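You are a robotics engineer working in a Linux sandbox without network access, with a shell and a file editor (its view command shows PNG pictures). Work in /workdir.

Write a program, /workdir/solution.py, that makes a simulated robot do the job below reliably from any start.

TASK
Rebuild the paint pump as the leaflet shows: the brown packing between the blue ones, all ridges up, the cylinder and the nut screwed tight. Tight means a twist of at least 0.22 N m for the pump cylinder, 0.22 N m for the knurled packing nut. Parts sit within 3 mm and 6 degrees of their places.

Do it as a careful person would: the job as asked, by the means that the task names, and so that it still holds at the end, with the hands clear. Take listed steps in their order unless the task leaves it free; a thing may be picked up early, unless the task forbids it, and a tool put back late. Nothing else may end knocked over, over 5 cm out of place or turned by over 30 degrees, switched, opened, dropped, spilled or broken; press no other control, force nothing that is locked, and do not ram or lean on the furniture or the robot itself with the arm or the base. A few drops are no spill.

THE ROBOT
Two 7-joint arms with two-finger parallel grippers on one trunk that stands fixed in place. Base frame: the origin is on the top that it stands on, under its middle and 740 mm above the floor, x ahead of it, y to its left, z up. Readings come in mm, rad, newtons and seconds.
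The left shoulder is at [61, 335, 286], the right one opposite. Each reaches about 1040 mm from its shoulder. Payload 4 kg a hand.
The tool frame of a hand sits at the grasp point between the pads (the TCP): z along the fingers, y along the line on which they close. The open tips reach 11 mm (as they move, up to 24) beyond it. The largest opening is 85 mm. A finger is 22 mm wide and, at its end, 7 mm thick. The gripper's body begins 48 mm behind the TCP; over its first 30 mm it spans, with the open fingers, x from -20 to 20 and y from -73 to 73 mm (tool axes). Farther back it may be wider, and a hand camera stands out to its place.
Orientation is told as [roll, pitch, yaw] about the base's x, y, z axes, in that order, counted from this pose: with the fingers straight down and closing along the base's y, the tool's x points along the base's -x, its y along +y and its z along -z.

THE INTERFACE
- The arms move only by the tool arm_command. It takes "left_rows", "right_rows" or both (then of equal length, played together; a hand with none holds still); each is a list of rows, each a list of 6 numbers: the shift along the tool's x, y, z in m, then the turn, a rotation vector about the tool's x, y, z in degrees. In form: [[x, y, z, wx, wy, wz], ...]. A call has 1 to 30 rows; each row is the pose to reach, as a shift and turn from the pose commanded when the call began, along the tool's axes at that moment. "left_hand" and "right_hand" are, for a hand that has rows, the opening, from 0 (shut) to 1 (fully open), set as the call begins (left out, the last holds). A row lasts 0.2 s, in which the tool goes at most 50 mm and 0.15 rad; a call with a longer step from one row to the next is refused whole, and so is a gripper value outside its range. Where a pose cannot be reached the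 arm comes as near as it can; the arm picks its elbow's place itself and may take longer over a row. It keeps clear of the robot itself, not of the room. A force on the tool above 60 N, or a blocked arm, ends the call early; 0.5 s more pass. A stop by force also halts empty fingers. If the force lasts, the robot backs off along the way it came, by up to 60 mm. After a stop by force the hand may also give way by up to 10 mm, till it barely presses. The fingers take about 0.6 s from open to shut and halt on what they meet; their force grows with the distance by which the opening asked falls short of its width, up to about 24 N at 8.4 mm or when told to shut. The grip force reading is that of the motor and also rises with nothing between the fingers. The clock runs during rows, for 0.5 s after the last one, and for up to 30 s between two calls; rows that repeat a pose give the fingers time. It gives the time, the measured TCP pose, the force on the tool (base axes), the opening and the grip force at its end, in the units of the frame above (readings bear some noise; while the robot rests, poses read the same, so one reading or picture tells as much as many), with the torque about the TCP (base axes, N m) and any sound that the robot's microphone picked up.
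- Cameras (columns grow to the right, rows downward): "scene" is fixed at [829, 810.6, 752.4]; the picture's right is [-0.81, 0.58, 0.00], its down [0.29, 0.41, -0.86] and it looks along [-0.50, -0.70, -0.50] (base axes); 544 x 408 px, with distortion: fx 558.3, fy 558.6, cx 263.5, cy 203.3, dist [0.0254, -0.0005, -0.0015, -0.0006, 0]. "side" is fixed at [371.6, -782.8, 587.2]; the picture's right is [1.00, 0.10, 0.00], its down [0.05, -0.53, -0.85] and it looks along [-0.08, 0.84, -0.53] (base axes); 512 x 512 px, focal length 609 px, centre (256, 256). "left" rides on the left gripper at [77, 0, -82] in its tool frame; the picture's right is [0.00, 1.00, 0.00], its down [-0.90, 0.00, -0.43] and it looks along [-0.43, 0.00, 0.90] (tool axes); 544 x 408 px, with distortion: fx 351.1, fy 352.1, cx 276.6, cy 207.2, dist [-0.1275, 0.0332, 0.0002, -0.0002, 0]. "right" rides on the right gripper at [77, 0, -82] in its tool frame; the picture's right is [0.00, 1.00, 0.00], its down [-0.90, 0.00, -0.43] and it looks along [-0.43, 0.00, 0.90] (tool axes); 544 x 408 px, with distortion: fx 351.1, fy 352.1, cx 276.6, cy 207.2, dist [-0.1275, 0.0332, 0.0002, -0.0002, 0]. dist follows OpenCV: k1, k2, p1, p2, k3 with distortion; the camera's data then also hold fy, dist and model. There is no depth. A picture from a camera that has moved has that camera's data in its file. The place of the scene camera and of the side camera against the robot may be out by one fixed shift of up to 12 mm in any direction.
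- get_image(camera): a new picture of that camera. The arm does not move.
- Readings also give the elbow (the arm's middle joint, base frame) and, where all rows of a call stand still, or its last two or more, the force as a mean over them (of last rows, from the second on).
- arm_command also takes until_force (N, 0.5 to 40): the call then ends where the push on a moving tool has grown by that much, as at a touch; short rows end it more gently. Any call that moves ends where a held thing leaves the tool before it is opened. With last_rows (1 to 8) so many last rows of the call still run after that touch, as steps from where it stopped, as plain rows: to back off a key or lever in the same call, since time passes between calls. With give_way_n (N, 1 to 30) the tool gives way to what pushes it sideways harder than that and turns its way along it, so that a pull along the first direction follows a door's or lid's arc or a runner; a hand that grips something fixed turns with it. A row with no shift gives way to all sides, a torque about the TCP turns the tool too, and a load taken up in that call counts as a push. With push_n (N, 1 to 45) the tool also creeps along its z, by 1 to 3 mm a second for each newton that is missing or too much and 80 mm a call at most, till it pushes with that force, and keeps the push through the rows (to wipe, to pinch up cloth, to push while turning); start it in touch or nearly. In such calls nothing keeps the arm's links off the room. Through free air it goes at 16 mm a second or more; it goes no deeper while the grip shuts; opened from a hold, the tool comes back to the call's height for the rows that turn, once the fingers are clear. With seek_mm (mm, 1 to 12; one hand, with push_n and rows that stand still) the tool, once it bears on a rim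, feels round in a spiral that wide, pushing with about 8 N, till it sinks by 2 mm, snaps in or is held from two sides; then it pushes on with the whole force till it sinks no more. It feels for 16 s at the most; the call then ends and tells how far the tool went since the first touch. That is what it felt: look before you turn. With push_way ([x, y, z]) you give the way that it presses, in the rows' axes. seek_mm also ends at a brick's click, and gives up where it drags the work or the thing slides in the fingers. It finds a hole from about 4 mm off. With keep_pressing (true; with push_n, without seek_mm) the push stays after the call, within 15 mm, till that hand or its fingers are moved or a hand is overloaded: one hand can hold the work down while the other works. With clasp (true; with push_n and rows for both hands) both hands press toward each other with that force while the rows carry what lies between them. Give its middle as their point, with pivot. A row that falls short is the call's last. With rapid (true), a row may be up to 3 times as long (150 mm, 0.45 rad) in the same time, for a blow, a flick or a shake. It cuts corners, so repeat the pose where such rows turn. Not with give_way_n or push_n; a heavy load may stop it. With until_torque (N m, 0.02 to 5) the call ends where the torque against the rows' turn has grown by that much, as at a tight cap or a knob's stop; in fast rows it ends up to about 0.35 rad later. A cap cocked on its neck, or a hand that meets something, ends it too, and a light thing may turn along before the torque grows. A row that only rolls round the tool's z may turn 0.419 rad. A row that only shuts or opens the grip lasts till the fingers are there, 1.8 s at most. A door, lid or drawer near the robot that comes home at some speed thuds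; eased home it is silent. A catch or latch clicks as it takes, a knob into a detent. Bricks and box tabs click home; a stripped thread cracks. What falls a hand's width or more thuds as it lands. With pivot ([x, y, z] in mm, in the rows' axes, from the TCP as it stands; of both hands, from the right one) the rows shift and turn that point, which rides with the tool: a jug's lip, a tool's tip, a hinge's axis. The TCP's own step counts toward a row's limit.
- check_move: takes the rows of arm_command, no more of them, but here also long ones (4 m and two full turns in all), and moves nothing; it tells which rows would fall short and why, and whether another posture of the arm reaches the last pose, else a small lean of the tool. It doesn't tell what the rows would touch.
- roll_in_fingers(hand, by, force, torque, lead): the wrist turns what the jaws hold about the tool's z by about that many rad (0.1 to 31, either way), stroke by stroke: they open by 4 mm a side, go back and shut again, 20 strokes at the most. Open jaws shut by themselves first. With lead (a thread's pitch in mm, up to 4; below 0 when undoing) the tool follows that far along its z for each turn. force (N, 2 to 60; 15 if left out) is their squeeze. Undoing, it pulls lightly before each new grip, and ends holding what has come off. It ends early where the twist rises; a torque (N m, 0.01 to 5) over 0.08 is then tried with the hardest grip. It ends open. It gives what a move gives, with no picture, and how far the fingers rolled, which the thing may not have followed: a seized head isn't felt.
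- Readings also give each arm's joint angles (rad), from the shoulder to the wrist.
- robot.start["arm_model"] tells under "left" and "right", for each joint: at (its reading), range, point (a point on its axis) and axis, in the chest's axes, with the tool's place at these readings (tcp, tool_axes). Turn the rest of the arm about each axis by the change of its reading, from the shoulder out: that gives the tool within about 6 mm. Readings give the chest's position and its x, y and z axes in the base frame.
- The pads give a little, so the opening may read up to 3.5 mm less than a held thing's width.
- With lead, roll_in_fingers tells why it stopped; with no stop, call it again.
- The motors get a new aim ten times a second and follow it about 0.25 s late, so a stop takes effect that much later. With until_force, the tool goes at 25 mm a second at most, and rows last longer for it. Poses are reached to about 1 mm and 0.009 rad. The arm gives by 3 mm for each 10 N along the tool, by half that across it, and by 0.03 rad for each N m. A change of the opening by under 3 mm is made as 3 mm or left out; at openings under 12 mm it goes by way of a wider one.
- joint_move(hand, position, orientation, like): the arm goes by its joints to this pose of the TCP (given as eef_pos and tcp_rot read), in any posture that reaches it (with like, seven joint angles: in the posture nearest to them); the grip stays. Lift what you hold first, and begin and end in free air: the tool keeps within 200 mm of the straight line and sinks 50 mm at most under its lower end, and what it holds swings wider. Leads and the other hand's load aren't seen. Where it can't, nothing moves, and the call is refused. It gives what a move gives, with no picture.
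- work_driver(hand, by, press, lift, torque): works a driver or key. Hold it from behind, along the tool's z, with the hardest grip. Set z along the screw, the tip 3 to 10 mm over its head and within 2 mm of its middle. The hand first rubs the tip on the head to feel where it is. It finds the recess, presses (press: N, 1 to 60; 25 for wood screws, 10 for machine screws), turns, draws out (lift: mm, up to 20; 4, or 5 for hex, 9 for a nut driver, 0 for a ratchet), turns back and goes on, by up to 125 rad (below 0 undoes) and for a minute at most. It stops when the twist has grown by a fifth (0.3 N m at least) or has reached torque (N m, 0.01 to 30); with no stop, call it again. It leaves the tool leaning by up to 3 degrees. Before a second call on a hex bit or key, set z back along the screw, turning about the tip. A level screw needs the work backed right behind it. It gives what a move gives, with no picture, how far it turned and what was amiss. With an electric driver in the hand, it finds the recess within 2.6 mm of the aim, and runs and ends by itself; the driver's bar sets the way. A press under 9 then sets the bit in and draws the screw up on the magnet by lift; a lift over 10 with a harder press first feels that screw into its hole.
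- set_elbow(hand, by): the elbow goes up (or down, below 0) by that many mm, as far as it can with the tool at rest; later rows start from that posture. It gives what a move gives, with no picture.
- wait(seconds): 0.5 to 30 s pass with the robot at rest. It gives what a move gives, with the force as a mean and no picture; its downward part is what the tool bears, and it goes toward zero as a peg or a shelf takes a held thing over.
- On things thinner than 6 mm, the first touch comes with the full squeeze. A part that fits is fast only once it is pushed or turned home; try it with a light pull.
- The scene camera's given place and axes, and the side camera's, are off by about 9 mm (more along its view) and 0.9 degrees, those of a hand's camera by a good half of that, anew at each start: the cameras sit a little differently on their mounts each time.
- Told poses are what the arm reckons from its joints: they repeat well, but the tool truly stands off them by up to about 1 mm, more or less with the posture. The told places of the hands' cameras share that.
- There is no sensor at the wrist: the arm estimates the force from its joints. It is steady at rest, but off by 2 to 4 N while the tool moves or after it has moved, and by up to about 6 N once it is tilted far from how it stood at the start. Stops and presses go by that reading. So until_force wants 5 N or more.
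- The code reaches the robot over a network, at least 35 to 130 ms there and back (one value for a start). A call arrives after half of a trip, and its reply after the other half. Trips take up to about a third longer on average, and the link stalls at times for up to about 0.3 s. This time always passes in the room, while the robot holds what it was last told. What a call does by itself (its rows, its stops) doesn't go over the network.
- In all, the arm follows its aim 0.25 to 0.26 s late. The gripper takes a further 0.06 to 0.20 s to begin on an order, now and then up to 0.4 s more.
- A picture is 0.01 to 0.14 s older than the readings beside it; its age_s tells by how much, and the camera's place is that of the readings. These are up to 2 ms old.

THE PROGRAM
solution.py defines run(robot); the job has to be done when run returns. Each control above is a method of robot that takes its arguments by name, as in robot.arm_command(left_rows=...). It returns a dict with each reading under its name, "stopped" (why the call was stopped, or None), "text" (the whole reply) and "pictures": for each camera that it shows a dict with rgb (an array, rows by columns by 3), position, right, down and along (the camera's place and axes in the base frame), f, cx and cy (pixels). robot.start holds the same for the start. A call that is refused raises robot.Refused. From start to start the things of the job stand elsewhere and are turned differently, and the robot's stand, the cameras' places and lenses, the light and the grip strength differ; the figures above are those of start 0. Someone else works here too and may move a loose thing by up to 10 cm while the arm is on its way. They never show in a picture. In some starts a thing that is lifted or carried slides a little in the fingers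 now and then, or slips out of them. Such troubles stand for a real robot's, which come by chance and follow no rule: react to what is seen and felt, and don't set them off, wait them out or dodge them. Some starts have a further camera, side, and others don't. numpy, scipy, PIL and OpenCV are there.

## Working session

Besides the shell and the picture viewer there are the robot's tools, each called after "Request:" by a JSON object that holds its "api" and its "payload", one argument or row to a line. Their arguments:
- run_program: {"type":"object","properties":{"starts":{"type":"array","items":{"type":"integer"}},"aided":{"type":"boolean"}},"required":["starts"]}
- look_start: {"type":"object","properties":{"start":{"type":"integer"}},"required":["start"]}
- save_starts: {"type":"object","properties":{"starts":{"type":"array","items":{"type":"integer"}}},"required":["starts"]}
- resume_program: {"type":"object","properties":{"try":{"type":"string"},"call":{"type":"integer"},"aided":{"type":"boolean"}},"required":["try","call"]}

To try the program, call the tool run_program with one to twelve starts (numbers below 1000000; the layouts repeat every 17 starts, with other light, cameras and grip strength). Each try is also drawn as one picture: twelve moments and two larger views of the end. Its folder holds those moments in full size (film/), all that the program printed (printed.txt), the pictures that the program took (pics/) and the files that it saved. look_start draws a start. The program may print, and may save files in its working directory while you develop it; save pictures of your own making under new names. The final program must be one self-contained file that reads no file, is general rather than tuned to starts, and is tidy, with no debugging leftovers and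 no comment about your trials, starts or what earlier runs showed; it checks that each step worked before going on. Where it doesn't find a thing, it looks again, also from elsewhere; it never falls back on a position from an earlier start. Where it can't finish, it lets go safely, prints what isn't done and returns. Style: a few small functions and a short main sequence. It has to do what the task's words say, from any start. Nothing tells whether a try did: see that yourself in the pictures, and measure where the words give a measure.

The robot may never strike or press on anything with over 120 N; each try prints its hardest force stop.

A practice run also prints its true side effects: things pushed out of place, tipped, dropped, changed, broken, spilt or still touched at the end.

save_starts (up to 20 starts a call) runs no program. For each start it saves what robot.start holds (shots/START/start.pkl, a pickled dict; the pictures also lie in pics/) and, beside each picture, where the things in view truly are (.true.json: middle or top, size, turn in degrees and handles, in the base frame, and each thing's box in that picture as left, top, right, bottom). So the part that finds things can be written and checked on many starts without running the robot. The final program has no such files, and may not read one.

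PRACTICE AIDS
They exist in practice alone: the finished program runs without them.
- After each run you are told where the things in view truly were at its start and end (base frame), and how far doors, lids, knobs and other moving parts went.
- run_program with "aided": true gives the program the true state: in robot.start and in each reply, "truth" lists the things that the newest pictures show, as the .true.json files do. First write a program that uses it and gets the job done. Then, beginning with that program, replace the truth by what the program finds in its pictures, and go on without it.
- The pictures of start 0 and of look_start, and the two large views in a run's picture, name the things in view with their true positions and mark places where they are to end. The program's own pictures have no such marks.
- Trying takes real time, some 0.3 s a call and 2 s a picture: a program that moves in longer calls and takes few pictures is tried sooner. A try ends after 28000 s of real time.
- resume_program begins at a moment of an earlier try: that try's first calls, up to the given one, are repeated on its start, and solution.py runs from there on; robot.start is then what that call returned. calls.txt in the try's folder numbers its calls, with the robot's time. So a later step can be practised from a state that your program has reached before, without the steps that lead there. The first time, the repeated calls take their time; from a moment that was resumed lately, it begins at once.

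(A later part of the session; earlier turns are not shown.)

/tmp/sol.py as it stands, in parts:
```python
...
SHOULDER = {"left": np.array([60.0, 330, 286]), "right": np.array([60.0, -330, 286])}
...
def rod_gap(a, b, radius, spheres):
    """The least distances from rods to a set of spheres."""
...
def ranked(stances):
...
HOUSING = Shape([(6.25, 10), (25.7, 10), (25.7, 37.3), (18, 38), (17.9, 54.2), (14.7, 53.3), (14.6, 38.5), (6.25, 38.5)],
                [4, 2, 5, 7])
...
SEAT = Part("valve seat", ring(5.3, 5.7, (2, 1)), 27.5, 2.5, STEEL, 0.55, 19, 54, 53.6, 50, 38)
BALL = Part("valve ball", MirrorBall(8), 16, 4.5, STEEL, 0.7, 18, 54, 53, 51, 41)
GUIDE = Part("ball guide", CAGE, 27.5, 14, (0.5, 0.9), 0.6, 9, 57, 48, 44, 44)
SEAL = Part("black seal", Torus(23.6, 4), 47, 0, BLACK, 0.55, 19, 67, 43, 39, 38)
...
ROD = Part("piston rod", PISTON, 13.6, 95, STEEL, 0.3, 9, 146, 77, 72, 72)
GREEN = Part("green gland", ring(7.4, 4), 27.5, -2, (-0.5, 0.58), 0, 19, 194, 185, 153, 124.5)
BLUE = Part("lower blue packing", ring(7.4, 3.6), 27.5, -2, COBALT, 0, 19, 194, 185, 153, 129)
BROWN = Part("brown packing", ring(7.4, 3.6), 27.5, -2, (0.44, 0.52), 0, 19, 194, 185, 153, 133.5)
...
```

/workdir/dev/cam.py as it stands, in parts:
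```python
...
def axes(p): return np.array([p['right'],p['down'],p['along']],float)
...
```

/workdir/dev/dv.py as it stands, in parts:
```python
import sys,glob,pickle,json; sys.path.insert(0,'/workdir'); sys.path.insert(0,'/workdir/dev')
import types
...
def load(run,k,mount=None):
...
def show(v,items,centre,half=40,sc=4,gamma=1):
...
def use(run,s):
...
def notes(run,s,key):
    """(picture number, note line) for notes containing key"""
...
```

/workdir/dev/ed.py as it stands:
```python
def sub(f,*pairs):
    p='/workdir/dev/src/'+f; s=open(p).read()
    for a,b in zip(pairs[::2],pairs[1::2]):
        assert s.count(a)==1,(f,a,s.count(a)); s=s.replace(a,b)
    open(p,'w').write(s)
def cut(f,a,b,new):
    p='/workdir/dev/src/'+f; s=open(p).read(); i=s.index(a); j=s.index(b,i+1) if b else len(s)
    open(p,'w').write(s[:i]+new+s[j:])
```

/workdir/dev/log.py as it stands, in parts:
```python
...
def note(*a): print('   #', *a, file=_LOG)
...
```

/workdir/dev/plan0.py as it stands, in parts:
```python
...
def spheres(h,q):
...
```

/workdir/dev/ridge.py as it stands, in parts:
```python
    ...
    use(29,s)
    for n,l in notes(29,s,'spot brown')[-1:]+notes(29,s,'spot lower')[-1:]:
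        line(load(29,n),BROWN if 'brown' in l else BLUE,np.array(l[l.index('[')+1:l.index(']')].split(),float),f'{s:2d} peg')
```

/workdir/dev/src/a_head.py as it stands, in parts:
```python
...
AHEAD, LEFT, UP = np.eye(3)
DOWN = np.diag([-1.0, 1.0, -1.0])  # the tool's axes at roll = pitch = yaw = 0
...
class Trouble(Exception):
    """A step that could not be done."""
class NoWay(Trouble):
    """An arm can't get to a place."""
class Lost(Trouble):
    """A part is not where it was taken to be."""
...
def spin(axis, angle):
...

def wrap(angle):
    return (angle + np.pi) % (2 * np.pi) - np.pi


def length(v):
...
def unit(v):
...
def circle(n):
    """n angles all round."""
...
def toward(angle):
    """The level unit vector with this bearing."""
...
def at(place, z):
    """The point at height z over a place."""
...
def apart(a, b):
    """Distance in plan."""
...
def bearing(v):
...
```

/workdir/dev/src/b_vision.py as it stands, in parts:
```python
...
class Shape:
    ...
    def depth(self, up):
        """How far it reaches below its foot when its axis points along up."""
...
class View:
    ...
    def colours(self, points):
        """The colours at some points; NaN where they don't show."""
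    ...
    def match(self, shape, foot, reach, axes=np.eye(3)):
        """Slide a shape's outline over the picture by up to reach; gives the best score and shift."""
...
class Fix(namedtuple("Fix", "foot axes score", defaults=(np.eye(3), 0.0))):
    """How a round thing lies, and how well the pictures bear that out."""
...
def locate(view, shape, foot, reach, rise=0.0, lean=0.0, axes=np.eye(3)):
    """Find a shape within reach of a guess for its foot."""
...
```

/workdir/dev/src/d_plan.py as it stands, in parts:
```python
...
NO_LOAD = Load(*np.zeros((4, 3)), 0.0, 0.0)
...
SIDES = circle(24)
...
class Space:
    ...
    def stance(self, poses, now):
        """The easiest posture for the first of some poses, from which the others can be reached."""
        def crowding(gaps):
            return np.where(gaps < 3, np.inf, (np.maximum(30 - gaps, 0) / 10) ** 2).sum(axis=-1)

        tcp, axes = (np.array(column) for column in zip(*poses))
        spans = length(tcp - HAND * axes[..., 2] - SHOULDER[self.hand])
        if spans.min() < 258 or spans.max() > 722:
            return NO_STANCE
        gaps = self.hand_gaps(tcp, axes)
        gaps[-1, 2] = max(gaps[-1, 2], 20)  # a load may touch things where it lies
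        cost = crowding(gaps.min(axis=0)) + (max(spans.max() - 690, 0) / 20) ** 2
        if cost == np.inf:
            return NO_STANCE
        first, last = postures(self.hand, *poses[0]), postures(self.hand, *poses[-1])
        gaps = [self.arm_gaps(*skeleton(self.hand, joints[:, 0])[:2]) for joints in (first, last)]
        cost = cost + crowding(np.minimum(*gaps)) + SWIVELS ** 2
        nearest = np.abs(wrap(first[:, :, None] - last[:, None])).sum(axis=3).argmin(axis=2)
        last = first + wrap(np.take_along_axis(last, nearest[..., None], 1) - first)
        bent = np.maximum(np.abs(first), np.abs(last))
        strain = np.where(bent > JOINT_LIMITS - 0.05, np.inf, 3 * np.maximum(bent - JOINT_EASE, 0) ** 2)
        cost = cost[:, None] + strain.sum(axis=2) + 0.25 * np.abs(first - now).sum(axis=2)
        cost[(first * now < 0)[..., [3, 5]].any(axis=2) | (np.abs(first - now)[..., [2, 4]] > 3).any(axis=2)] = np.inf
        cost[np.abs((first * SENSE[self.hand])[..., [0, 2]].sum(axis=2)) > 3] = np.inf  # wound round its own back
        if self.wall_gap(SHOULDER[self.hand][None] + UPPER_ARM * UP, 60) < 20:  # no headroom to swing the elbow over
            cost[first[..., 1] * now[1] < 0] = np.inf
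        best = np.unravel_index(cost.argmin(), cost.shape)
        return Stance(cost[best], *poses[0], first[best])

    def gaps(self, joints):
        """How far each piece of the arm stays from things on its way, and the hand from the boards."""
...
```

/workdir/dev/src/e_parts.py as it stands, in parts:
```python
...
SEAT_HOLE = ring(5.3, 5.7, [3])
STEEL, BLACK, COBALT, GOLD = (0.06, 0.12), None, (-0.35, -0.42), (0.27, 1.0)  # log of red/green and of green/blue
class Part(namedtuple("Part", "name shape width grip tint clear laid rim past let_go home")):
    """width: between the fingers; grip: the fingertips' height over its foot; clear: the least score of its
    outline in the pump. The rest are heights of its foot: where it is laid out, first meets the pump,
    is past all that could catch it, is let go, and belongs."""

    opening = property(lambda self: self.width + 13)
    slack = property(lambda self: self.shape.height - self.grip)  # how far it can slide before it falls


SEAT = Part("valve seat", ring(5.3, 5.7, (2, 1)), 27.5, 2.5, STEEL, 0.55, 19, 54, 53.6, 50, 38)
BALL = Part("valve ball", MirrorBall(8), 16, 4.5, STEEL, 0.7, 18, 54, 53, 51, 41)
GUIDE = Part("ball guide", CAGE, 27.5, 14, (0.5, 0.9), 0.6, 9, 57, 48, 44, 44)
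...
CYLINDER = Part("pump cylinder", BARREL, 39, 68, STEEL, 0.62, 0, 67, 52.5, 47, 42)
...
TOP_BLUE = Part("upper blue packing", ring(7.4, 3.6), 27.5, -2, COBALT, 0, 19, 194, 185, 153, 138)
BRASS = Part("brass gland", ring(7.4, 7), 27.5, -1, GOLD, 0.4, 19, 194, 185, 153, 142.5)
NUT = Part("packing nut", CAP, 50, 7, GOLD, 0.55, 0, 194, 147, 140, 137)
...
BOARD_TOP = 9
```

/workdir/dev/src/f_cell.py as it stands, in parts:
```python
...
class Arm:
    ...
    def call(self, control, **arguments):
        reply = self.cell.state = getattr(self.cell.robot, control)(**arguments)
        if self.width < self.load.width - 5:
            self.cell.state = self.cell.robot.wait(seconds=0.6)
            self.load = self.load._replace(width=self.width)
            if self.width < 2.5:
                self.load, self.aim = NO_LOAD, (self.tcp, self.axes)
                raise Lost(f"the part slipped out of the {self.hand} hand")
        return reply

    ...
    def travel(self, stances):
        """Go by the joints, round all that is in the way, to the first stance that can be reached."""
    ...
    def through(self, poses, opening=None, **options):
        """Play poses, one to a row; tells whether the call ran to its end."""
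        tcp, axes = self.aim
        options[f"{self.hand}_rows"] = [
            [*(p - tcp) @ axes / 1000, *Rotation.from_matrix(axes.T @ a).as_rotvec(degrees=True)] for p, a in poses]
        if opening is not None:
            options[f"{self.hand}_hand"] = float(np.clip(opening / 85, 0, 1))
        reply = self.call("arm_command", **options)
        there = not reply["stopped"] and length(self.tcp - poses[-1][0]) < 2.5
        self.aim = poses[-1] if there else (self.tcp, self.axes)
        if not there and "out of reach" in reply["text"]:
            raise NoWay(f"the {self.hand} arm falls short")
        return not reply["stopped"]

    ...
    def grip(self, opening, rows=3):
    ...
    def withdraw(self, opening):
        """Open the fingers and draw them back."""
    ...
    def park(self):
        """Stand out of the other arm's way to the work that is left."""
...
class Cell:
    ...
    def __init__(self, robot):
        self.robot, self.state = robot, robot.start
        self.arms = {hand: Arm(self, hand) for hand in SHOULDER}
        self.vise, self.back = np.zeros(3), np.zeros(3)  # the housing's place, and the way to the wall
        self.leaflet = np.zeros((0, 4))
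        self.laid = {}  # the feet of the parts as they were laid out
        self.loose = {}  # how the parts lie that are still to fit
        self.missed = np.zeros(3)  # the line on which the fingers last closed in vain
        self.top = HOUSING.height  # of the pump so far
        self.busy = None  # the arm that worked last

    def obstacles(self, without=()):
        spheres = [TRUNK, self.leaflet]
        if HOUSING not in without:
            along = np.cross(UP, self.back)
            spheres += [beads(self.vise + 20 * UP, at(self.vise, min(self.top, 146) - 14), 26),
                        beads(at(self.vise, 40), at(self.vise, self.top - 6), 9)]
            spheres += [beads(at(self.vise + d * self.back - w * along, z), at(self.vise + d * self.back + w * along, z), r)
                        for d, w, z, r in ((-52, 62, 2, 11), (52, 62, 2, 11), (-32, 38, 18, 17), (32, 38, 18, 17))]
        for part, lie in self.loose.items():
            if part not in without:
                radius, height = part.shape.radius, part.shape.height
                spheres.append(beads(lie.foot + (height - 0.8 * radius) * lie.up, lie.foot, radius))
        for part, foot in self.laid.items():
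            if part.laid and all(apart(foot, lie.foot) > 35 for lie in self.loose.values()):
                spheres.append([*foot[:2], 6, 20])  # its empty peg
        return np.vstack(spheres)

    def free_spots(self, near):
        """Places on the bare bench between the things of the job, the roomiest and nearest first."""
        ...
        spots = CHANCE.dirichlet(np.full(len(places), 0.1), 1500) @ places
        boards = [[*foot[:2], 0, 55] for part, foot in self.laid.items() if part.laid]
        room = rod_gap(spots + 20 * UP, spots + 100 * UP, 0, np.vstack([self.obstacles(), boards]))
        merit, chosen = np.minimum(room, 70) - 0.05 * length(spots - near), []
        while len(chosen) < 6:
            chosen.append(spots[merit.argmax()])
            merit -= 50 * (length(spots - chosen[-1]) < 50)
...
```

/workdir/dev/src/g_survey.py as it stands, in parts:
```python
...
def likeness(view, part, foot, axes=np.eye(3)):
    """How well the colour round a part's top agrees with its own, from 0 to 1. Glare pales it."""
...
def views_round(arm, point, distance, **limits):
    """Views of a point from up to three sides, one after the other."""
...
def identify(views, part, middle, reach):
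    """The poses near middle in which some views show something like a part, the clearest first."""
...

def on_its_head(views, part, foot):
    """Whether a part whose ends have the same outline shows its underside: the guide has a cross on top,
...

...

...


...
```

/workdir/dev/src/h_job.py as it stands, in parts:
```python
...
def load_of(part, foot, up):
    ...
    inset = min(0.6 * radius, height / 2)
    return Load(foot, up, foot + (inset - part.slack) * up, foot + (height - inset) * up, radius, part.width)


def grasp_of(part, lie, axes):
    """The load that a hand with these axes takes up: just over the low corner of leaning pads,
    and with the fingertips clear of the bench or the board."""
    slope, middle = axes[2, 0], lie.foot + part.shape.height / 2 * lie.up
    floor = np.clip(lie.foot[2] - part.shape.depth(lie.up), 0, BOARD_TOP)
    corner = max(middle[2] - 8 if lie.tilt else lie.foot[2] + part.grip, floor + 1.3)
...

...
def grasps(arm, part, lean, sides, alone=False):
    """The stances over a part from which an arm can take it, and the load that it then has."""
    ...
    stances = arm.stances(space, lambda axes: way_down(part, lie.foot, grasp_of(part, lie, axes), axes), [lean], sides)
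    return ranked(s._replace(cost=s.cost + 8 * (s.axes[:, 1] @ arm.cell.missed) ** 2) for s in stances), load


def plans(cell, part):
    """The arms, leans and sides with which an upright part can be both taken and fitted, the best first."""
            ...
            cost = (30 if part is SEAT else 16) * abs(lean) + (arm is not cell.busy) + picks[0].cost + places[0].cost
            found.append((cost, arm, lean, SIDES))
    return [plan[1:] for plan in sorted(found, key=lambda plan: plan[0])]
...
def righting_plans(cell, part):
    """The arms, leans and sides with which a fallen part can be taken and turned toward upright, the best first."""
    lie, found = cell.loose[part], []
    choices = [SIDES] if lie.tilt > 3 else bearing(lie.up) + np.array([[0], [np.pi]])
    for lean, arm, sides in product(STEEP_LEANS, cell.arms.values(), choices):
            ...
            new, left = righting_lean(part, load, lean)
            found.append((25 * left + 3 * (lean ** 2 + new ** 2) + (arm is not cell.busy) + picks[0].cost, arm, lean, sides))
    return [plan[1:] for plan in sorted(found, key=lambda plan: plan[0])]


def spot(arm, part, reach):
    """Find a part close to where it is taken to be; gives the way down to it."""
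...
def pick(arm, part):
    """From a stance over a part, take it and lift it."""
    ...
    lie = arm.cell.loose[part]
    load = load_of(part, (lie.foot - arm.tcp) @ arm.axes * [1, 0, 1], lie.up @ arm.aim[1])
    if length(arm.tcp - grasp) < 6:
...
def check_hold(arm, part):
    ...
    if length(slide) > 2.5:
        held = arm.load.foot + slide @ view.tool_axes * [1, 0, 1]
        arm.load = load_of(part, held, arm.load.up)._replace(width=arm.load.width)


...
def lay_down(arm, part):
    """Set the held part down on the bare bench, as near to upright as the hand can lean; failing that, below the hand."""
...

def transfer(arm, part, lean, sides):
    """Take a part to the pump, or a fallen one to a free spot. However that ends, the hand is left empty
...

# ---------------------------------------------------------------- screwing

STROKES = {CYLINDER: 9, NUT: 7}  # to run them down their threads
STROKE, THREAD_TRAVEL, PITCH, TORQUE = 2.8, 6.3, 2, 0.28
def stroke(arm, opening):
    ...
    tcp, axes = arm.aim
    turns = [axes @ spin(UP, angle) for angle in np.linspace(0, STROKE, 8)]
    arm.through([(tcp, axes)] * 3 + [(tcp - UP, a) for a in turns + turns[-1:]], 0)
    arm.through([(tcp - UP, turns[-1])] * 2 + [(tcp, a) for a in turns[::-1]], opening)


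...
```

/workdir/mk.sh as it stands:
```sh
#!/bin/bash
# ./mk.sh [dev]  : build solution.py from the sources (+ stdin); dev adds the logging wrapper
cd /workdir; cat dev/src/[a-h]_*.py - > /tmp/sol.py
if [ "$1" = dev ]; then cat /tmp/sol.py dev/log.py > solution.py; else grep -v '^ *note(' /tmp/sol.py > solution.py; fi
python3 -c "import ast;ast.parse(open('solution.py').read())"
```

```bash
cd /workdir && cat > /tmp/g.py <<'E'
import sys; sys.path.insert(0,'/workdir/dev')
from dv import *
ims=[]
for run,s in ((28,1),(28,3),(29,14),(29,15),(29,20),(28,7)):
    use(run,s)
    get=lambda key:[(n,np.array(l[l.index('[')+1:l.index(']')].split(),float),l) for n,l in notes(run,s,key)]
    out=f'{s:2d}'
    for part,key,later in ((BALL,'spot valve ball','spot ball guide'),(SEAT,'spot valve seat','spot valve ball'),(GUIDE,'spot ball guide','spot piston'),(GREEN,'spot green','spot brown'),(BROWN,'spot brown','spot upper'),(BLUE,'spot lower','spot brown'),(SEAL,'spot black','spot piston')):
        n,foot,l=get(key)[0]; v0=load(run,n); v=load(run,get(later)[0][0])
        f=locate(v,part.shape,foot,12); out+=f" | {part.name[-5:]} {l.split()[-2]}/{l.split()[-1]} empty {f.score:.2f}/{likeness(v,part,f.foot):.2f}"
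        if part in (BALL,SEAT,BROWN): ims+=[show(v0,[],foot,half=32,sc=2),show(v,[],foot,half=32,sc=2)]
    print(out)
cv2.imwrite('/tmp/g.png',np.vstack([np.hstack(ims[i:i+6]) for i in range(0,len(ims),6)]))
E
python3 /tmp/g.py
```

```text
 1 |  ball 0.49/0.97 empty 0.90/0.85 |  seat 0.96/0.95 empty 0.49/0.59 | guide 0.8/0.67 empty 0.08/0.04 | gland 0.89/0.88 empty 0.49/0.01 | cking 0.82/0.99 empty 0.50/0.62 | cking 0.94/0.81 empty 0.41/0.00 |  seal 0.96/1.0 empty 0.54/0.16
 3 |  ball 0.6/0.98 empty 0.56/0.70 |  seat 0.78/0.76 empty 0.53/0.55 | guide 0.79/0.85 empty 0.09/0.05 | gland 0.79/0.79 empty 0.49/0.01 | cking 0.76/0.99 empty 0.41/0.54 | cking 0.88/0.82 empty 0.50/0.00 |  seal 0.93/1.0 empty 0.59/0.00
14 |  ball 0.69/0.97 empty 0.71/0.90 |  seat 0.96/0.77 empty 0.53/0.77 | guide 0.79/0.79 empty 0.06/0.06 | gland 0.87/0.63 empty 0.46/0.01 | cking 0.82/1.0 empty 0.48/0.54 | cking 0.92/0.82 empty 0.44/0.00 |  seal 0.95/1.0 empty 0.51/0.34
15 |  ball 0.66/0.91 empty 0.69/0.69 |  seat 0.96/1.0 empty 0.52/0.25 | guide 0.79/0.53 empty 0.10/0.06 | gland 0.86/0.98 empty 0.47/0.01 | cking 0.81/0.96 empty 0.41/0.55 | cking 0.9/0.81 empty 0.50/0.00 |  seal 0.96/1.0 empty 0.54/0.00
20 |  ball 0.62/0.94 empty 0.60/0.36 |  seat 0.77/0.79 empty 0.52/0.48 | guide 0.8/0.91 empty 0.10/0.19 | gland 0.87/0.98 empty 0.43/0.00 | cking 0.81/1.0 empty 0.47/0.75 | cking 0.93/0.91 empty 0.47/0.00 |  seal 0.94/1.0 empty 0.54/0.06
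 7 |  ball 0.61/0.98 empty 0.67/0.71 |  seat 0.8/0.7 empty 0.46/0.67 | guide 0.81/0.84 empty 0.09/0.08 | gland 0.83/0.77 empty 0.47/0.01 | cking 0.77/1.0 empty 0.49/0.53 | cking 0.91/0.86 empty 0.53/0.00 |  seal 0.94/1.0 empty 0.59/0.28
```

View /tmp/g.png

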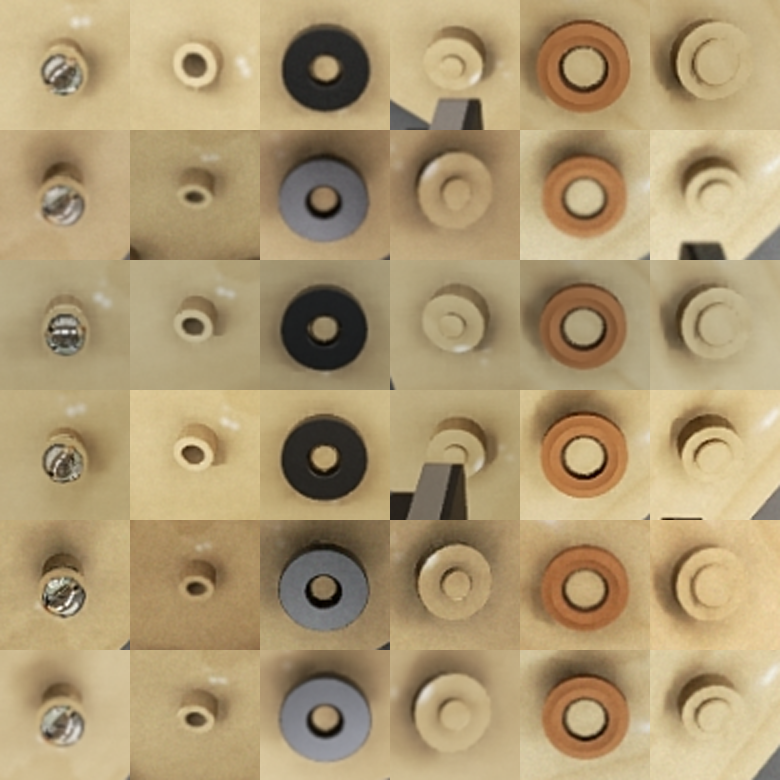

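```bash
cd /workdir && cat > /tmp/e.py <<'E'
import sys; sys.path.insert(0,'/workdir/dev')
from ed import *
cut('g_survey.py','def on_its_head(',None,'''def on_its_head(views, part, fix):
    """Whether a part whose ends have the same outline shows its underside. The guide has a cross on top;
    the crease round a packing or a gland stands over the rim on a ridge and lies under it in a groove."""
    def light(view, radius, rise=0.0):
        points = (part.shape.height + rise) * UP + radius * toward(circle(64))
        return np.log(view.colours(fix.foot + points @ fix.axes.T).sum(axis=1))

    def crease(rise):
        steps = np.nan_to_num([light(view, 11.1, rise) - light(view, 10.1, rise) for view in views])
        return 0.02 + np.abs(gaussian_filter1d(steps, 2, mode="wrap")).mean()

    note('ends', part.name, [round(float(np.nanmean(light(v, 0) - light(v, 11.5))), 2) for v in views], np.log(crease(1.2) / crease(-1.2)), [round(np.degrees(np.arccos(unit(v.eye - fix.foot) @ fix.up))) for v in views])
    if part is GUIDE:
        return np.nanmean([light(view, 0) - light(view, 11.5) for view in views]) < -0.4
    return np.log(crease(1.2) / crease(-1.2)) < {GREEN: 0.2, BRASS: -0.25}.get(part, 0)


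def at_rest(views, part, fix, last):
    """A pose with the right end up, at the height of what it rests on. On its side, a part whose ends look alike
    is taken to point as it last did."""
    if part in (GUIDE, GREEN, BLUE, BROWN, TOP_BLUE, BRASS):
        if on_its_head(views, part, fix) if fix.tilt < 1 else fix.up @ last.up < 0:
            fix = fix._replace(foot=fix.foot + part.shape.height * fix.up, axes=fix.axes @ DOWN)
    gap = min(fix.foot[2] - part.shape.depth(fix.up) - np.array([0, BOARD_TOP, part.laid]), key=abs)
    return fix._replace(foot=fix.foot - gap * (abs(gap) < 4.5) * UP)


def look_over(cell, point, distance):
    """Views of a point from several sides, slanting if they can be, by the arm that worked last or else the other."""
    for leans, arm in product(((0.0, 0.15), (-0.15, -0.3, -0.9)), (cell.busy, cell.busy.other)):
        if apart(point, SHOULDER[arm.hand]) < 750:
            arm.other.park()
            arm.grip(85)
            cell.busy = arm
            views = list(views_round(arm, point, distance, leans=leans))
            if len(views) > 1:
                return views
    return []


def search(cell, part, tried):
    """Look closely where a part was last, then at what resembles it farther and farther from there.
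    The places of other parts don't count, and those that were tried count for less."""
    def merit(fix):
        return fix.score - 0.15 * sum(apart(fix.foot, place) < 15 for place in tried + 9 * taken)

    taken = [lie.foot for other, lie in cell.loose.items() if other is not part]
    taken += [foot for other, foot in cell.laid.items() if other is not part and other.laid > BOARD_TOP]
    last = cell.loose[part]
    best, leads, checked = (last._replace(score=0), []), [last], []
    places = at(last.foot, 10) + np.vstack([r * toward(circle(n)) for r, n in ((0, 1), (200, 6), (380, 10))])
    for place, enough in zip(places, [0.66, *np.linspace(0.52, 0.4, 7), *[0.4] * 9]):
        for lead in leads:
            middle = part.middle(lead)
            if merit(best[0]) < 0.66 and all(apart(middle, other) > 15 for other in checked):
                cell.loose[part] = lead
                checked.append(middle)
                views = look_over(cell, at(middle, max(middle[2], 10)), 175 + part.shape.height / 2)
                best = max([best, *((fix, views) for fix in identify(views, part, middle, 30))], key=lambda b: merit(b[0]))
                note('close', part.name, middle.round(), round(lead.score, 2), len(views), part.middle(best[0]), best[0].tilt, round(best[0].score, 2), round(merit(best[0]), 2))
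        if merit(best[0]) > enough:
            cell.loose[part] = at_rest(best[1], part, best[0], last)
            note('found', part.name, part.middle(cell.loose[part]), cell.loose[part].up)
            return
        leads = [fix for fix in identify(look_over(cell, place, 300), part, place, 150) if merit(fix) > 0.38]
        note('wide', part.name, place.round(), [(part.middle(f).round().tolist(), round(f.score, 2)) for f in leads[:1]], len(leads))
    raise Trouble(f"the {part.name} is not to be found")
''')
sub('e_parts.py','''  # how far it can slide before it falls
''','''  # how far it can slide before it falls

    def middle(self, fix):
        return fix.foot + self.shape.height / 2 * fix.up
''')
sub('a_head.py','''def wrap(angle):''','''def pointing(up):
    """Axes whose third points along up."""
    return spin(UP, bearing(up)) @ spin(LEFT, np.arctan2(np.hypot(*up[:2]), up[2]))


def wrap(angle):''')
sub('d_plan.py','gaps[-1, 2] = max(gaps[-1, 2], 20)  # a load may touch things where it lies','gaps[1:][-2:, 2] = 30  # a load may touch things where it lies')
sub('f_cell.py','''            self.cell.state = self.cell.robot.wait(seconds=0.6)
            self.load = self.load._replace(width=self.width)
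            if self.width < 2.5:
                self.load, self.aim = NO_LOAD, (self.tcp, self.axes)
                raise Lost(f"the part slipped out of the {self.hand} hand")
''','''            self.load, self.aim = NO_LOAD, (self.tcp, self.axes)
            raise Lost(f"the part slipped out of the {self.hand} hand")
''','''        reply = self.call("arm_command", **options)
''','''        try:
            reply = self.call("arm_command", **options)
        except self.cell.robot.Refused as refusal:
            raise NoWay(f"the {self.hand} arm is refused a move") from refusal
''','''        boards = [[*foot[:2], 0, 55] for part, foot in self.laid.items() if part.laid]
        room = rod_gap(spots + 20 * UP, spots + 100 * UP, 0, np.vstack([self.obstacles(), boards]))
''','''        boards = [[*foot[:2], 0, 55] for part, foot in self.laid.items() if part.laid]
        cramped = [[*shoulder[:2], 50, 170] for shoulder in SHOULDER.values()]
        room = rod_gap(spots + 20 * UP, spots + 100 * UP, 0, np.vstack([self.obstacles(), boards, cramped]))
''')
sub('h_job.py','''radius, part.width)


def grasp_of''','''radius, 30 if part is NUT else part.width)


def grasp_of''','lie.foot + part.shape.height / 2 * lie.up\n','part.middle(lie)\n',
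'''        held = arm.load.foot + slide @ view.tool_axes * [1, 0, 1]
        arm.load = load_of(part, held, arm.load.up)._replace(width=arm.load.width)
''','''        arm.load = load_of(part, arm.load.foot + slide @ view.tool_axes * [1, 0, 1], arm.load.up)
''','found.append((cost, arm, lean, SIDES))','found.append((cost, arm, lean, SIDES, place))',
'''[SIDES] if lie.tilt > 3 else bearing(lie.up) + np.array([[0], [np.pi]])''','''bearing(lie.up) + np.array([[0], [np.pi]]) if 0 < lie.tilt < 3 else [SIDES]''',
'''            found.append((25 * left + 3 * (lean ** 2 + new ** 2) + (arm is not cell.busy) + picks[0].cost, arm, lean, sides))
''','''            cost = 25 * left + 3 * (lean ** 2 + new ** 2) + (arm is not cell.busy) + picks[0].cost
            found.append((cost, arm, lean, sides, lay_down))
''')
cut('h_job.py','def transfer(','# ---------------------------------------------------------------- screwing','''def transfer(part, arm, lean, sides, deliver):
    """Take a part and deliver it. However that ends, the hand is left empty and the part's last place is noted."""
    arm.other.park()
    arm.cell.busy = arm
    arm.grip(part.opening)
    arm.travel(grasps(arm, part, lean, sides)[0])
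    try:
        pick(arm, part)
        deliver(arm, part)
    except NoWay:
        if arm.load is not NO_LOAD:
            lay_down(arm, part)
        raise
    finally:
        arm.cell.loose.setdefault(part, Fix(at(arm.tcp + arm.axes @ arm.load.foot, 0), pointing(arm.axes @ arm.load.up)))
        arm.withdraw(part.width + 9)


def seated(arm, part, level):
    """Whether a part is seen to sit in the pump at a height; in doubt it is looked at from other sides."""
    foot, shape = at(arm.pump, level), SEAT_HOLE if part is SEAT else part.shape
    for view in views_round(arm, foot + shape.height * UP, 190 if part.rim < 100 and part is not CYLINDER else 210):
        note('inspect', part.name, locate(view, shape, foot, 3).foot - foot, round(view.match(shape, foot, 1)[0], 2), round(likeness(view, part, foot), 2))
        if view.match(shape, foot, 1)[0] >= part.clear and (part.tint == STEEL or likeness(view, part, foot) > 0.2):
            return True
    return False


def fit(cell, part):
    """Bring a part into the pump. Where a plan fails the next is tried; a part that is gone is looked for."""
    level, failed, tried, cell.missed = part.home + THREAD_TRAVEL * (part in STROKES), 0, [], np.zeros(3)
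    for _ in range(16):
        lie = cell.loose[part]
        choices = (not lie.tilt and plans(cell, part)) or righting_plans(cell, part)
        try:
            if not choices:
                raise Lost(f"no hand can take the {part.name} where it seems to lie")
            transfer(part, *choices[failed % len(choices)])
        except NoWay as trouble:
            print(f"Trying another way: {trouble}.")
            failed += 1
            if cell.loose[part] is lie:
                continue
        except Lost as trouble:
            print(f"Looking again: {trouble}.")
        if apart(cell.loose[part].foot, cell.vise) < 45:
            cell.top = max(cell.top, level + part.shape.height)
            if seated(cell.busy, part, level):
                del cell.loose[part]
                return
        tried.append(lie.foot)
        search(cell, part, tried)
    raise Trouble(f"the {part.name} can't be brought into the pump")


''')
sub('h_job.py','''    turns = [axes @ spin(UP, angle) for angle in np.linspace(0, STROKE, 8)]
    arm.through([(tcp, axes)] * 3 + [(tcp - UP, a) for a in turns + turns[-1:]], 0)
    arm.through([(tcp - UP, turns[-1])] * 2 + [(tcp, a) for a in turns[::-1]], opening)
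''','''    arm.through([arm.aim] * 3 + [(tcp - UP, axes @ spin(UP, a)) for a in [*np.linspace(0, STROKE, 8), STROKE]], 0)
    turn = bearing(arm.aim[1][:, 0] @ axes)
    arm.through([arm.aim] * 2 + [(tcp, axes @ spin(UP, a)) for a in np.linspace(turn, 0, 8)], opening)
''')
E
python3 /tmp/e.py && ./mk.sh </dev/null && cat dev/tplan.py dev/tblock.py dev/tright.py
```

```text
import sys,time; sys.path.insert(0,'/workdir'); sys.path.insert(0,'/workdir/dev')
from solution import *
from lay import *
np.set_printoptions(precision=2,suppress=True,linewidth=200)
B=[3,4,5,7,9,11]
HY={0:-69.5,1:0,2:-75,6:25,8:-65,10:-65,12:-10,13:35,14:-5,15:-65,16:-75}
VB={3:(120,-150,-35),4:(113,-141,-40),5:(170,-85,-75),7:(90,-155,-45),9:(170,-115,-45),11:(110,-125,-72)}
NAMES=dict(zip(PARTS,['valve seat','valve ball','ball guide','black seal','pump cylinder','piston rod','green gland','blue1','brown packing','blue2','brass gland','knurled packing nut']))
Z=dict(zip(PARTS,[19,18,9,19,0,9,19,19,19,19,19,0]))
class Fake:
    Refused=KeyError
    def __init__(s,st): s.start=dict(st); s.s=s.start; s.n=0; s.log=[]; s.path=0
    def joint_move(s,hand,position,like,orientation):
        s.path+=np.abs(np.array(like)-s.s[hand+'_joint angles']).max()
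        s.s={**s.s,hand+'_eef_pos':position,hand+'_joint angles':like,hand+'_tcp_rot':orientation}; s.n+=1; s.log.append(like); return s.s
def leaflet(c,yaw,back):
    al=toward(yaw); b=np.cross(UP,al); b*=np.sign(b@back)
    return np.vstack([beads(at(c+b*(-96+z*.58+12)-al*205,z),at(c+b*(-96+z*.58+12)+al*205,z),16) for z in np.arange(0,266,26.)])
def world(s):
    d=truth(s); r=Fake(start(s)); c=Cell(r)
    c.vise=np.array([292,-315,0.]) if s in B else np.array([116,HY[s],0.]); c.back=toward(np.pi/4) if s in B else -AHEAD
    lf=d.get('leaflet',{'centre':[-181,c.vise[1],0],'yaw':90}); c.leaflet=leaflet(np.array(lf['centre'],float),np.radians(lf['yaw']),c.back)
    for p in PARTS:
        if NAMES[p] in d: c.laid[p]=at(d[NAMES[p]]['centre'],Z[p]); c.loose[p]=Fix(c.laid[p])
    return r,c
if __name__=='__main__':
  for s in map(int,sys.argv[1:]):
    r,c=world(s); last=None; print('start',s,[p.name for p in PARTS if p not in c.loose]); t=time.time()
    for arm in (c.arms['right'],c.arms['left']):
        arm.other.park() if arm.hand=='left' else 0; n=r.n
        st=arm.stances(arm.space(),lambda ax:[(at(c.vise,200),ax)],(0,-.2,.2)); r.log=[]; st=arm.travel(st); c.busy=arm
    for p in PARTS:
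        if p not in c.loose: continue
        try:
            arm,lean,sides=plans(c,p)[0]; n=r.n; out=''
            arm.other.park()
            if r.n>n: out+=f' park {arm.other.tcp.round()} n{r.n-n}'; n=r.n
            sts,load=grasps(arm,p,lean,sides)
            c.busy=arm; r.s[arm.hand+'_gripper_width']=p.opening
            st=arm.travel(sts); n1=r.n-n; n=r.n; c.loose.pop(p); held=arm.load=load
            r.s[arm.hand+'_gripper_width']=p.width
            s2=arm.travel(arm.stances(arm.space(p.opening,without=[HOUSING]),lambda ax:place_way(p,c.vise,held,ax),[lean])); arm.load=NO_LOAD
            c.top=max(c.top,p.home+p.shape.height)
            s3=arm.space().stance([(s2.tcp+40*UP,s2.axes)],arm.joints)
            if s3.cost<np.inf: arm.swing(s3.joints,s3.tcp,s3.axes); r.n-=1
            if st.cost+s2.cost>8 or st is not sts[0] or n1>2 or r.n-n>2 or abs(lean)>.01 or out: print(f'  {p.name[-10:]:10s} {arm.hand[0]} lean {lean:.2f} pick {st.cost:.1f} n{n1}',f'place {s2.cost:.1f} n{r.n-n}',out)
        except Trouble as e: print('  !!',p.name,e); c.loose.pop(p,0)
    print('  time',round(time.time()-t),'path',round(r.path))
import sys; sys.path.insert(0,'/workdir/dev')
from tplan import *
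import cv2
rng=np.random.default_rng(1)
ims=[]
for s,p,kind in ((6,GUIDE,'lie'),(6,BROWN,'flip'),(6,ROD,'lie'),(9,GUIDE,'lie'),(9,BROWN,'flip'),(9,ROD,'lie')):
    r,c=world(s)
    for q in PARTS[:PARTS.index(p)]: c.loose.pop(q,0); c.top=max(c.top,q.home+q.shape.height)
    o=c.loose.pop(p).foot; c.busy=c.arms['left']
    im=np.full((500,500,3),255,np.uint8); mid=(o+c.vise)/2; P=lambda q:tuple(np.round([250-(q[1]-mid[1])*.9,250-(q[0]-mid[0])*.9]).astype(int).tolist())
    for b in c.obstacles():
        if b[2]<130: cv2.circle(im,P(b),int(b[3]*.9),(200,200,200),1)
    n=bad=0
    for _ in range(150):
        xy=at(o+rng.uniform()*(c.vise-o)+rng.normal(0,45,3),0)
        ax=spin(UP,rng.uniform(0,7))@spin(LEFT,np.pi if kind=='flip' else np.pi/2)
        onb=any(apart(xy,f)<45 for q,f in c.laid.items() if q.laid)
        foot=xy-p.shape.height/2*ax[:,2]; foot[2]=p.shape.depth(ax[:,2])+9*onb
        c.loose.pop(p,0)
        if rod_gap(foot[None],(foot+p.shape.height*ax[:,2])[None],p.shape.radius*.8,c.obstacles())[0]<0 or (np.abs((xy-c.vise)@np.c_[c.back,np.cross(UP,c.back)])<[65,78]).all(): continue
        c.loose[p]=Fix(foot,ax); pl=righting_plans(c,p); n+=1; bad+=not pl
        col=(0,160,0) if pl else (0,0,255)
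        cv2.circle(im,P(xy),3,col,-1)
        if kind=='lie': cv2.line(im,P(xy),P(xy+12*ax[:,2]),col,1)
    print(s,p.name,n,bad,flush=True); ims.append(im)
cv2.imwrite('/tmp/a.png',np.vstack([np.hstack(ims[:3]),np.hstack(ims[3:])]))
import sys; sys.path.insert(0,'/workdir/dev')
from tplan import *
import solution
rng=np.random.default_rng(1)
def fake_move(self,tcp,*a,**k): pass
Arm.move=fake_move
for s in map(int,sys.argv[1:]):
  print('start',s)
  for p,kind in ((GUIDE,'lie'),(GUIDE,'flip'),(CYLINDER,'lie'),(ROD,'lie'),(BROWN,'flip'),(BRASS,'flip'),(NUT,'flip'),(NUT,'lie')):
    r,c=world(s); t=time.time()
    if p not in c.loose: continue
    for q in PARTS[:PARTS.index(p)]: c.loose.pop(q,0); c.top=max(c.top,q.home+q.shape.height)
    o=c.loose.pop(p).foot
    for _ in range(200):
        xy=at(o+rng.uniform()*(c.vise-o)+rng.normal(0,35,3),0)
        ax=spin(UP,rng.uniform(0,7))@spin(LEFT,np.pi if kind=='flip' else np.pi/2)
        foot=xy-p.shape.height/2*ax[:,2]; foot[2]=p.shape.depth(ax[:,2])
        if rod_gap(foot[None],(foot+p.shape.height*ax[:,2])[None],p.shape.radius*.7,c.obstacles())[0]>0: break
    c.loose[p]=Fix(foot,ax); c.busy=c.arms['left']
    out=f'  {p.name[-8:]:8s} {kind:4s} {(xy-c.vise)[:2].round()}'
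    for rep in range(3):
      pl=righting_plans(c,p); 
      if not pl: out+=' NO PLAN'; break
      for k,(arm,lean,sides) in enumerate(pl[:4]):
        try:
            arm.other.park(); c.busy=arm; r.s[arm.hand+'_gripper_width']=p.opening; n=r.n
            sts,load=grasps(arm,p,lean,sides); st=arm.travel(sts); break
        except NoWay: out+=' (noway)'
      else: break
      c.loose.pop(p); arm.load=load; r.s[arm.hand+'_gripper_width']=p.width; new,left=righting_lean(load,lean); n1=r.n-n; n=r.n
      lay_down(arm,p); got=-np.arcsin(arm.aim[1][2,0]); up=arm.aim[1]@load.up; mid=arm.tcp+85*arm.aim[1][:,2]+arm.aim[1]@(load.foot+p.shape.height/2*load.up)
      out+=f' | {arm.hand[0]} {lean:.2f}>{got:.2f} c{st.cost:.0f} n{n1},{r.n-n} tilt {np.degrees(np.arccos(min(up[2],1))):.0f} at {(mid-c.vise)[:2].round()}'+(' FAIL' if r.n==n else '')
      arm.load=NO_LOAD
      if up[2]>.99 or (up[2]>.2 and p.shape.height<10): break
      ax=spin(UP,bearing(up))@spin(LEFT,np.pi if up[2]<-.4 else np.pi/2); foot=mid-p.shape.height/2*ax[:,2]; foot[2]=p.shape.depth(ax[:,2]); c.loose[p]=Fix(foot,ax)
    print(out,f'{time.time()-t:.0f}s',flush=True)
```

```bash
cd /workdir && sed -i 's/arm,lean,sides=plans(c,p)\[0\]/arm,lean,sides,_=plans(c,p)[0]/' dev/tplan.py && sed -i "s/((6,GUIDE,'lie'),(6,BROWN,'flip'),(6,ROD,'lie'),(9,GUIDE,'lie'),(9,BROWN,'flip'),(9,ROD,'lie'))/((6,GUIDE,'lie'),(6,BROWN,'flip'),(6,ROD,'lie'),(9,GUIDE,'lie'),(9,BROWN,'flip'),(9,ROD,'lie'))/" dev/tblock.py && (timeout 560 python3 dev/tplan.py 0 1 2 3 4 5 6 7 8 9 10 11 12 13 14 15 16 > /tmp/t0 2>&1 & timeout 560 python3 dev/tblock.py > /tmp/t1 2>&1; wait); grep -v lean /tmp/t0 | tr '\n' ' '; echo; cat /tmp/t1
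```

```text
6 ball guide 79 28
6 brown packing 84 0
6 piston rod 46 6
9 ball guide 69 22
9 brown packing 94 0
9 piston rod 30 9
```

```bash
cd /workdir && cat /tmp/t0 | head; (timeout 570 python3 -u dev/tplan.py 0 1 2 3 4 5 6 7 8 > /tmp/t0 2>&1 & timeout 570 python3 -u dev/tplan.py 9 10 11 12 13 14 15 16 > /tmp/t1 2>&1; wait); cat /tmp/t0 /tmp/t1 | grep -v lean | tr '\n' ' '
```

```text
start 0 []   time 53 path 29 start 1 []   time 40 path 40 start 2 []   time 41 path 33 start 3 []   time 48 path 36 start 4 []   time 38 path 29 start 5 []   time 39 path 28 start 6 []   time 48 path 34 start 7 []   time 50 path 37 start 8 []   time 39 path 36 start 9 []   time 37 path 29 start 10 []   time 44 path 32 start 11 []   time 38 path 30 start 12 []   time 42 path 31 start 13 []   time 43 path 38 start 14 []   time 44 path 36 start 15 []   time 51 path 38 start 16 []   time 49 path 43 
```

View /tmp/a.png

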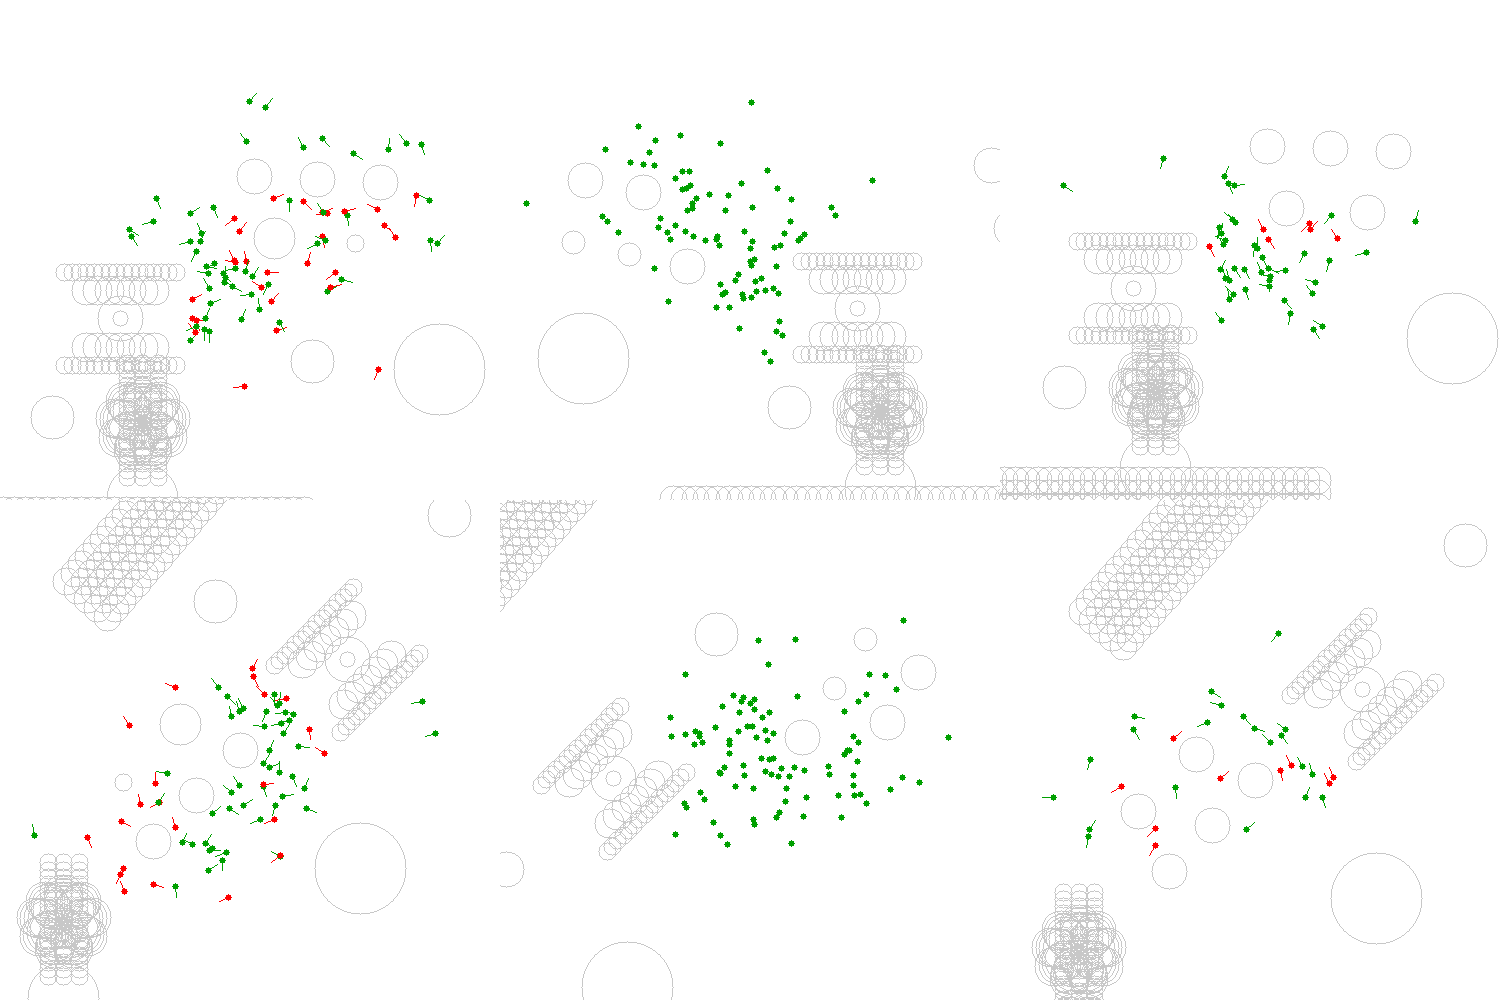

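```bash
cd /workdir && cat > /tmp/e.py <<'E'
import sys; sys.path.insert(0,'/workdir/dev')
from ed import *
sub('h_job.py','''    choices = bearing(lie.up) + np.array([[0], [np.pi]]) if 0 < lie.tilt < 3 else [SIDES]
''','''    choices = bearing(lie.up) + np.add.outer([0, np.pi], [0, -0.3, 0.3]) if 0 < lie.tilt < 3 else [SIDES]
''','''    return ranked(s._replace(cost=s.cost + 8 * (s.axes[:, 1] @ arm.cell.missed) ** 2) for s in stances), load
''','''    shunned = np.array([3 * arm.cell.missed, 12 * lie.up])  # lines on which the fingers had better not close
    return ranked(s._replace(cost=s.cost + length(shunned @ s.axes[:, 1]) ** 2) for s in stances), load
''','lie.up @ arm.aim[1])','unit(lie.up @ arm.aim[1] * [1, 0, 1]))',
'''        choices = (not lie.tilt and plans(cell, part)) or righting_plans(cell, part)
        try:
            if not choices:
                raise Lost(f"no hand can take the {part.name} where it seems to lie")
            transfer(part, *choices[failed % len(choices)])
''','''        try:
            choices = choose(cell, part)
            transfer(part, *choices[failed % len(choices)])
''','''def spot(''','''def choose(cell, part):
    """The plans for a part as it lies; where there are none, the fingers may come closer to low things."""
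    for margin in (8, 0):
        cell.margin = margin
        found = (not cell.loose[part].tilt and plans(cell, part)) or righting_plans(cell, part)
        if found:
            return found
    raise Lost(f"no hand can take the {part.name} where it seems to lie")


def spot(''')
sub('f_cell.py','''        self.top = HOUSING''','''        self.margin = 8  # round the things that lie low
        self.top = HOUSING''','''        return np.vstack(spheres)
''','''        spheres = np.vstack(spheres)
        spheres[(spheres[:, 2] < 30) & (spheres[:, 3] < 26), 3] += self.margin - 8
        return spheres
''')
E
python3 /tmp/e.py && ./mk.sh </dev/null && python3 - <<'E'
s=open('/workdir/dev/tblock.py').read()
s=s.replace("((6,GUIDE,'lie'),(6,BROWN,'flip'),(6,ROD,'lie'),(9,GUIDE,'lie'),(9,BROWN,'flip'),(9,ROD,'lie'))","[((6,GUIDE,'lie'),(6,CYLINDER,'lie'),(6,ROD,'lie')),((9,GUIDE,'lie'),(9,CYLINDER,'lie'),(9,ROD,'lie'))][int(sys.argv[1])]")
s=s.replace("pl=righting_plans(c,p); n+=1; bad+=not pl","pl=[]\n        with suppress(Lost): pl=choose(c,p)\n        m=c.margin; c.margin=8; n+=1; bad+=not pl").replace("col=(0,160,0) if pl else","col=((0,160,0) if m else (255,0,0)) if pl else").replace("range(150)","range(120)")
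s=s.replace("cv2.imwrite('/tmp/a.png',np.vstack([np.hstack(ims[:3]),np.hstack(ims[3:])]))","cv2.imwrite(f'/tmp/a{sys.argv[1]}.png',np.hstack(ims))")
open('/workdir/dev/tblock.py','w').write(s)
E
(timeout 570 python3 -u dev/tblock.py 0 > /tmp/t0 2>&1 & timeout 570 python3 -u dev/tblock.py 1 > /tmp/t1 2>&1; wait); cat /tmp/t0 /tmp/t1; python3 -c "
import cv2,numpy as np; cv2.imwrite('/tmp/a.png',np.vstack([cv2.imread('/tmp/a0.png'),cv2.imread('/tmp/a1.png')]))"
```

```text
6 ball guide 61 8
6 pump cylinder 54 1
6 piston rod 38 1
9 ball guide 57 7
9 pump cylinder 40 0
9 piston rod 29 2
```

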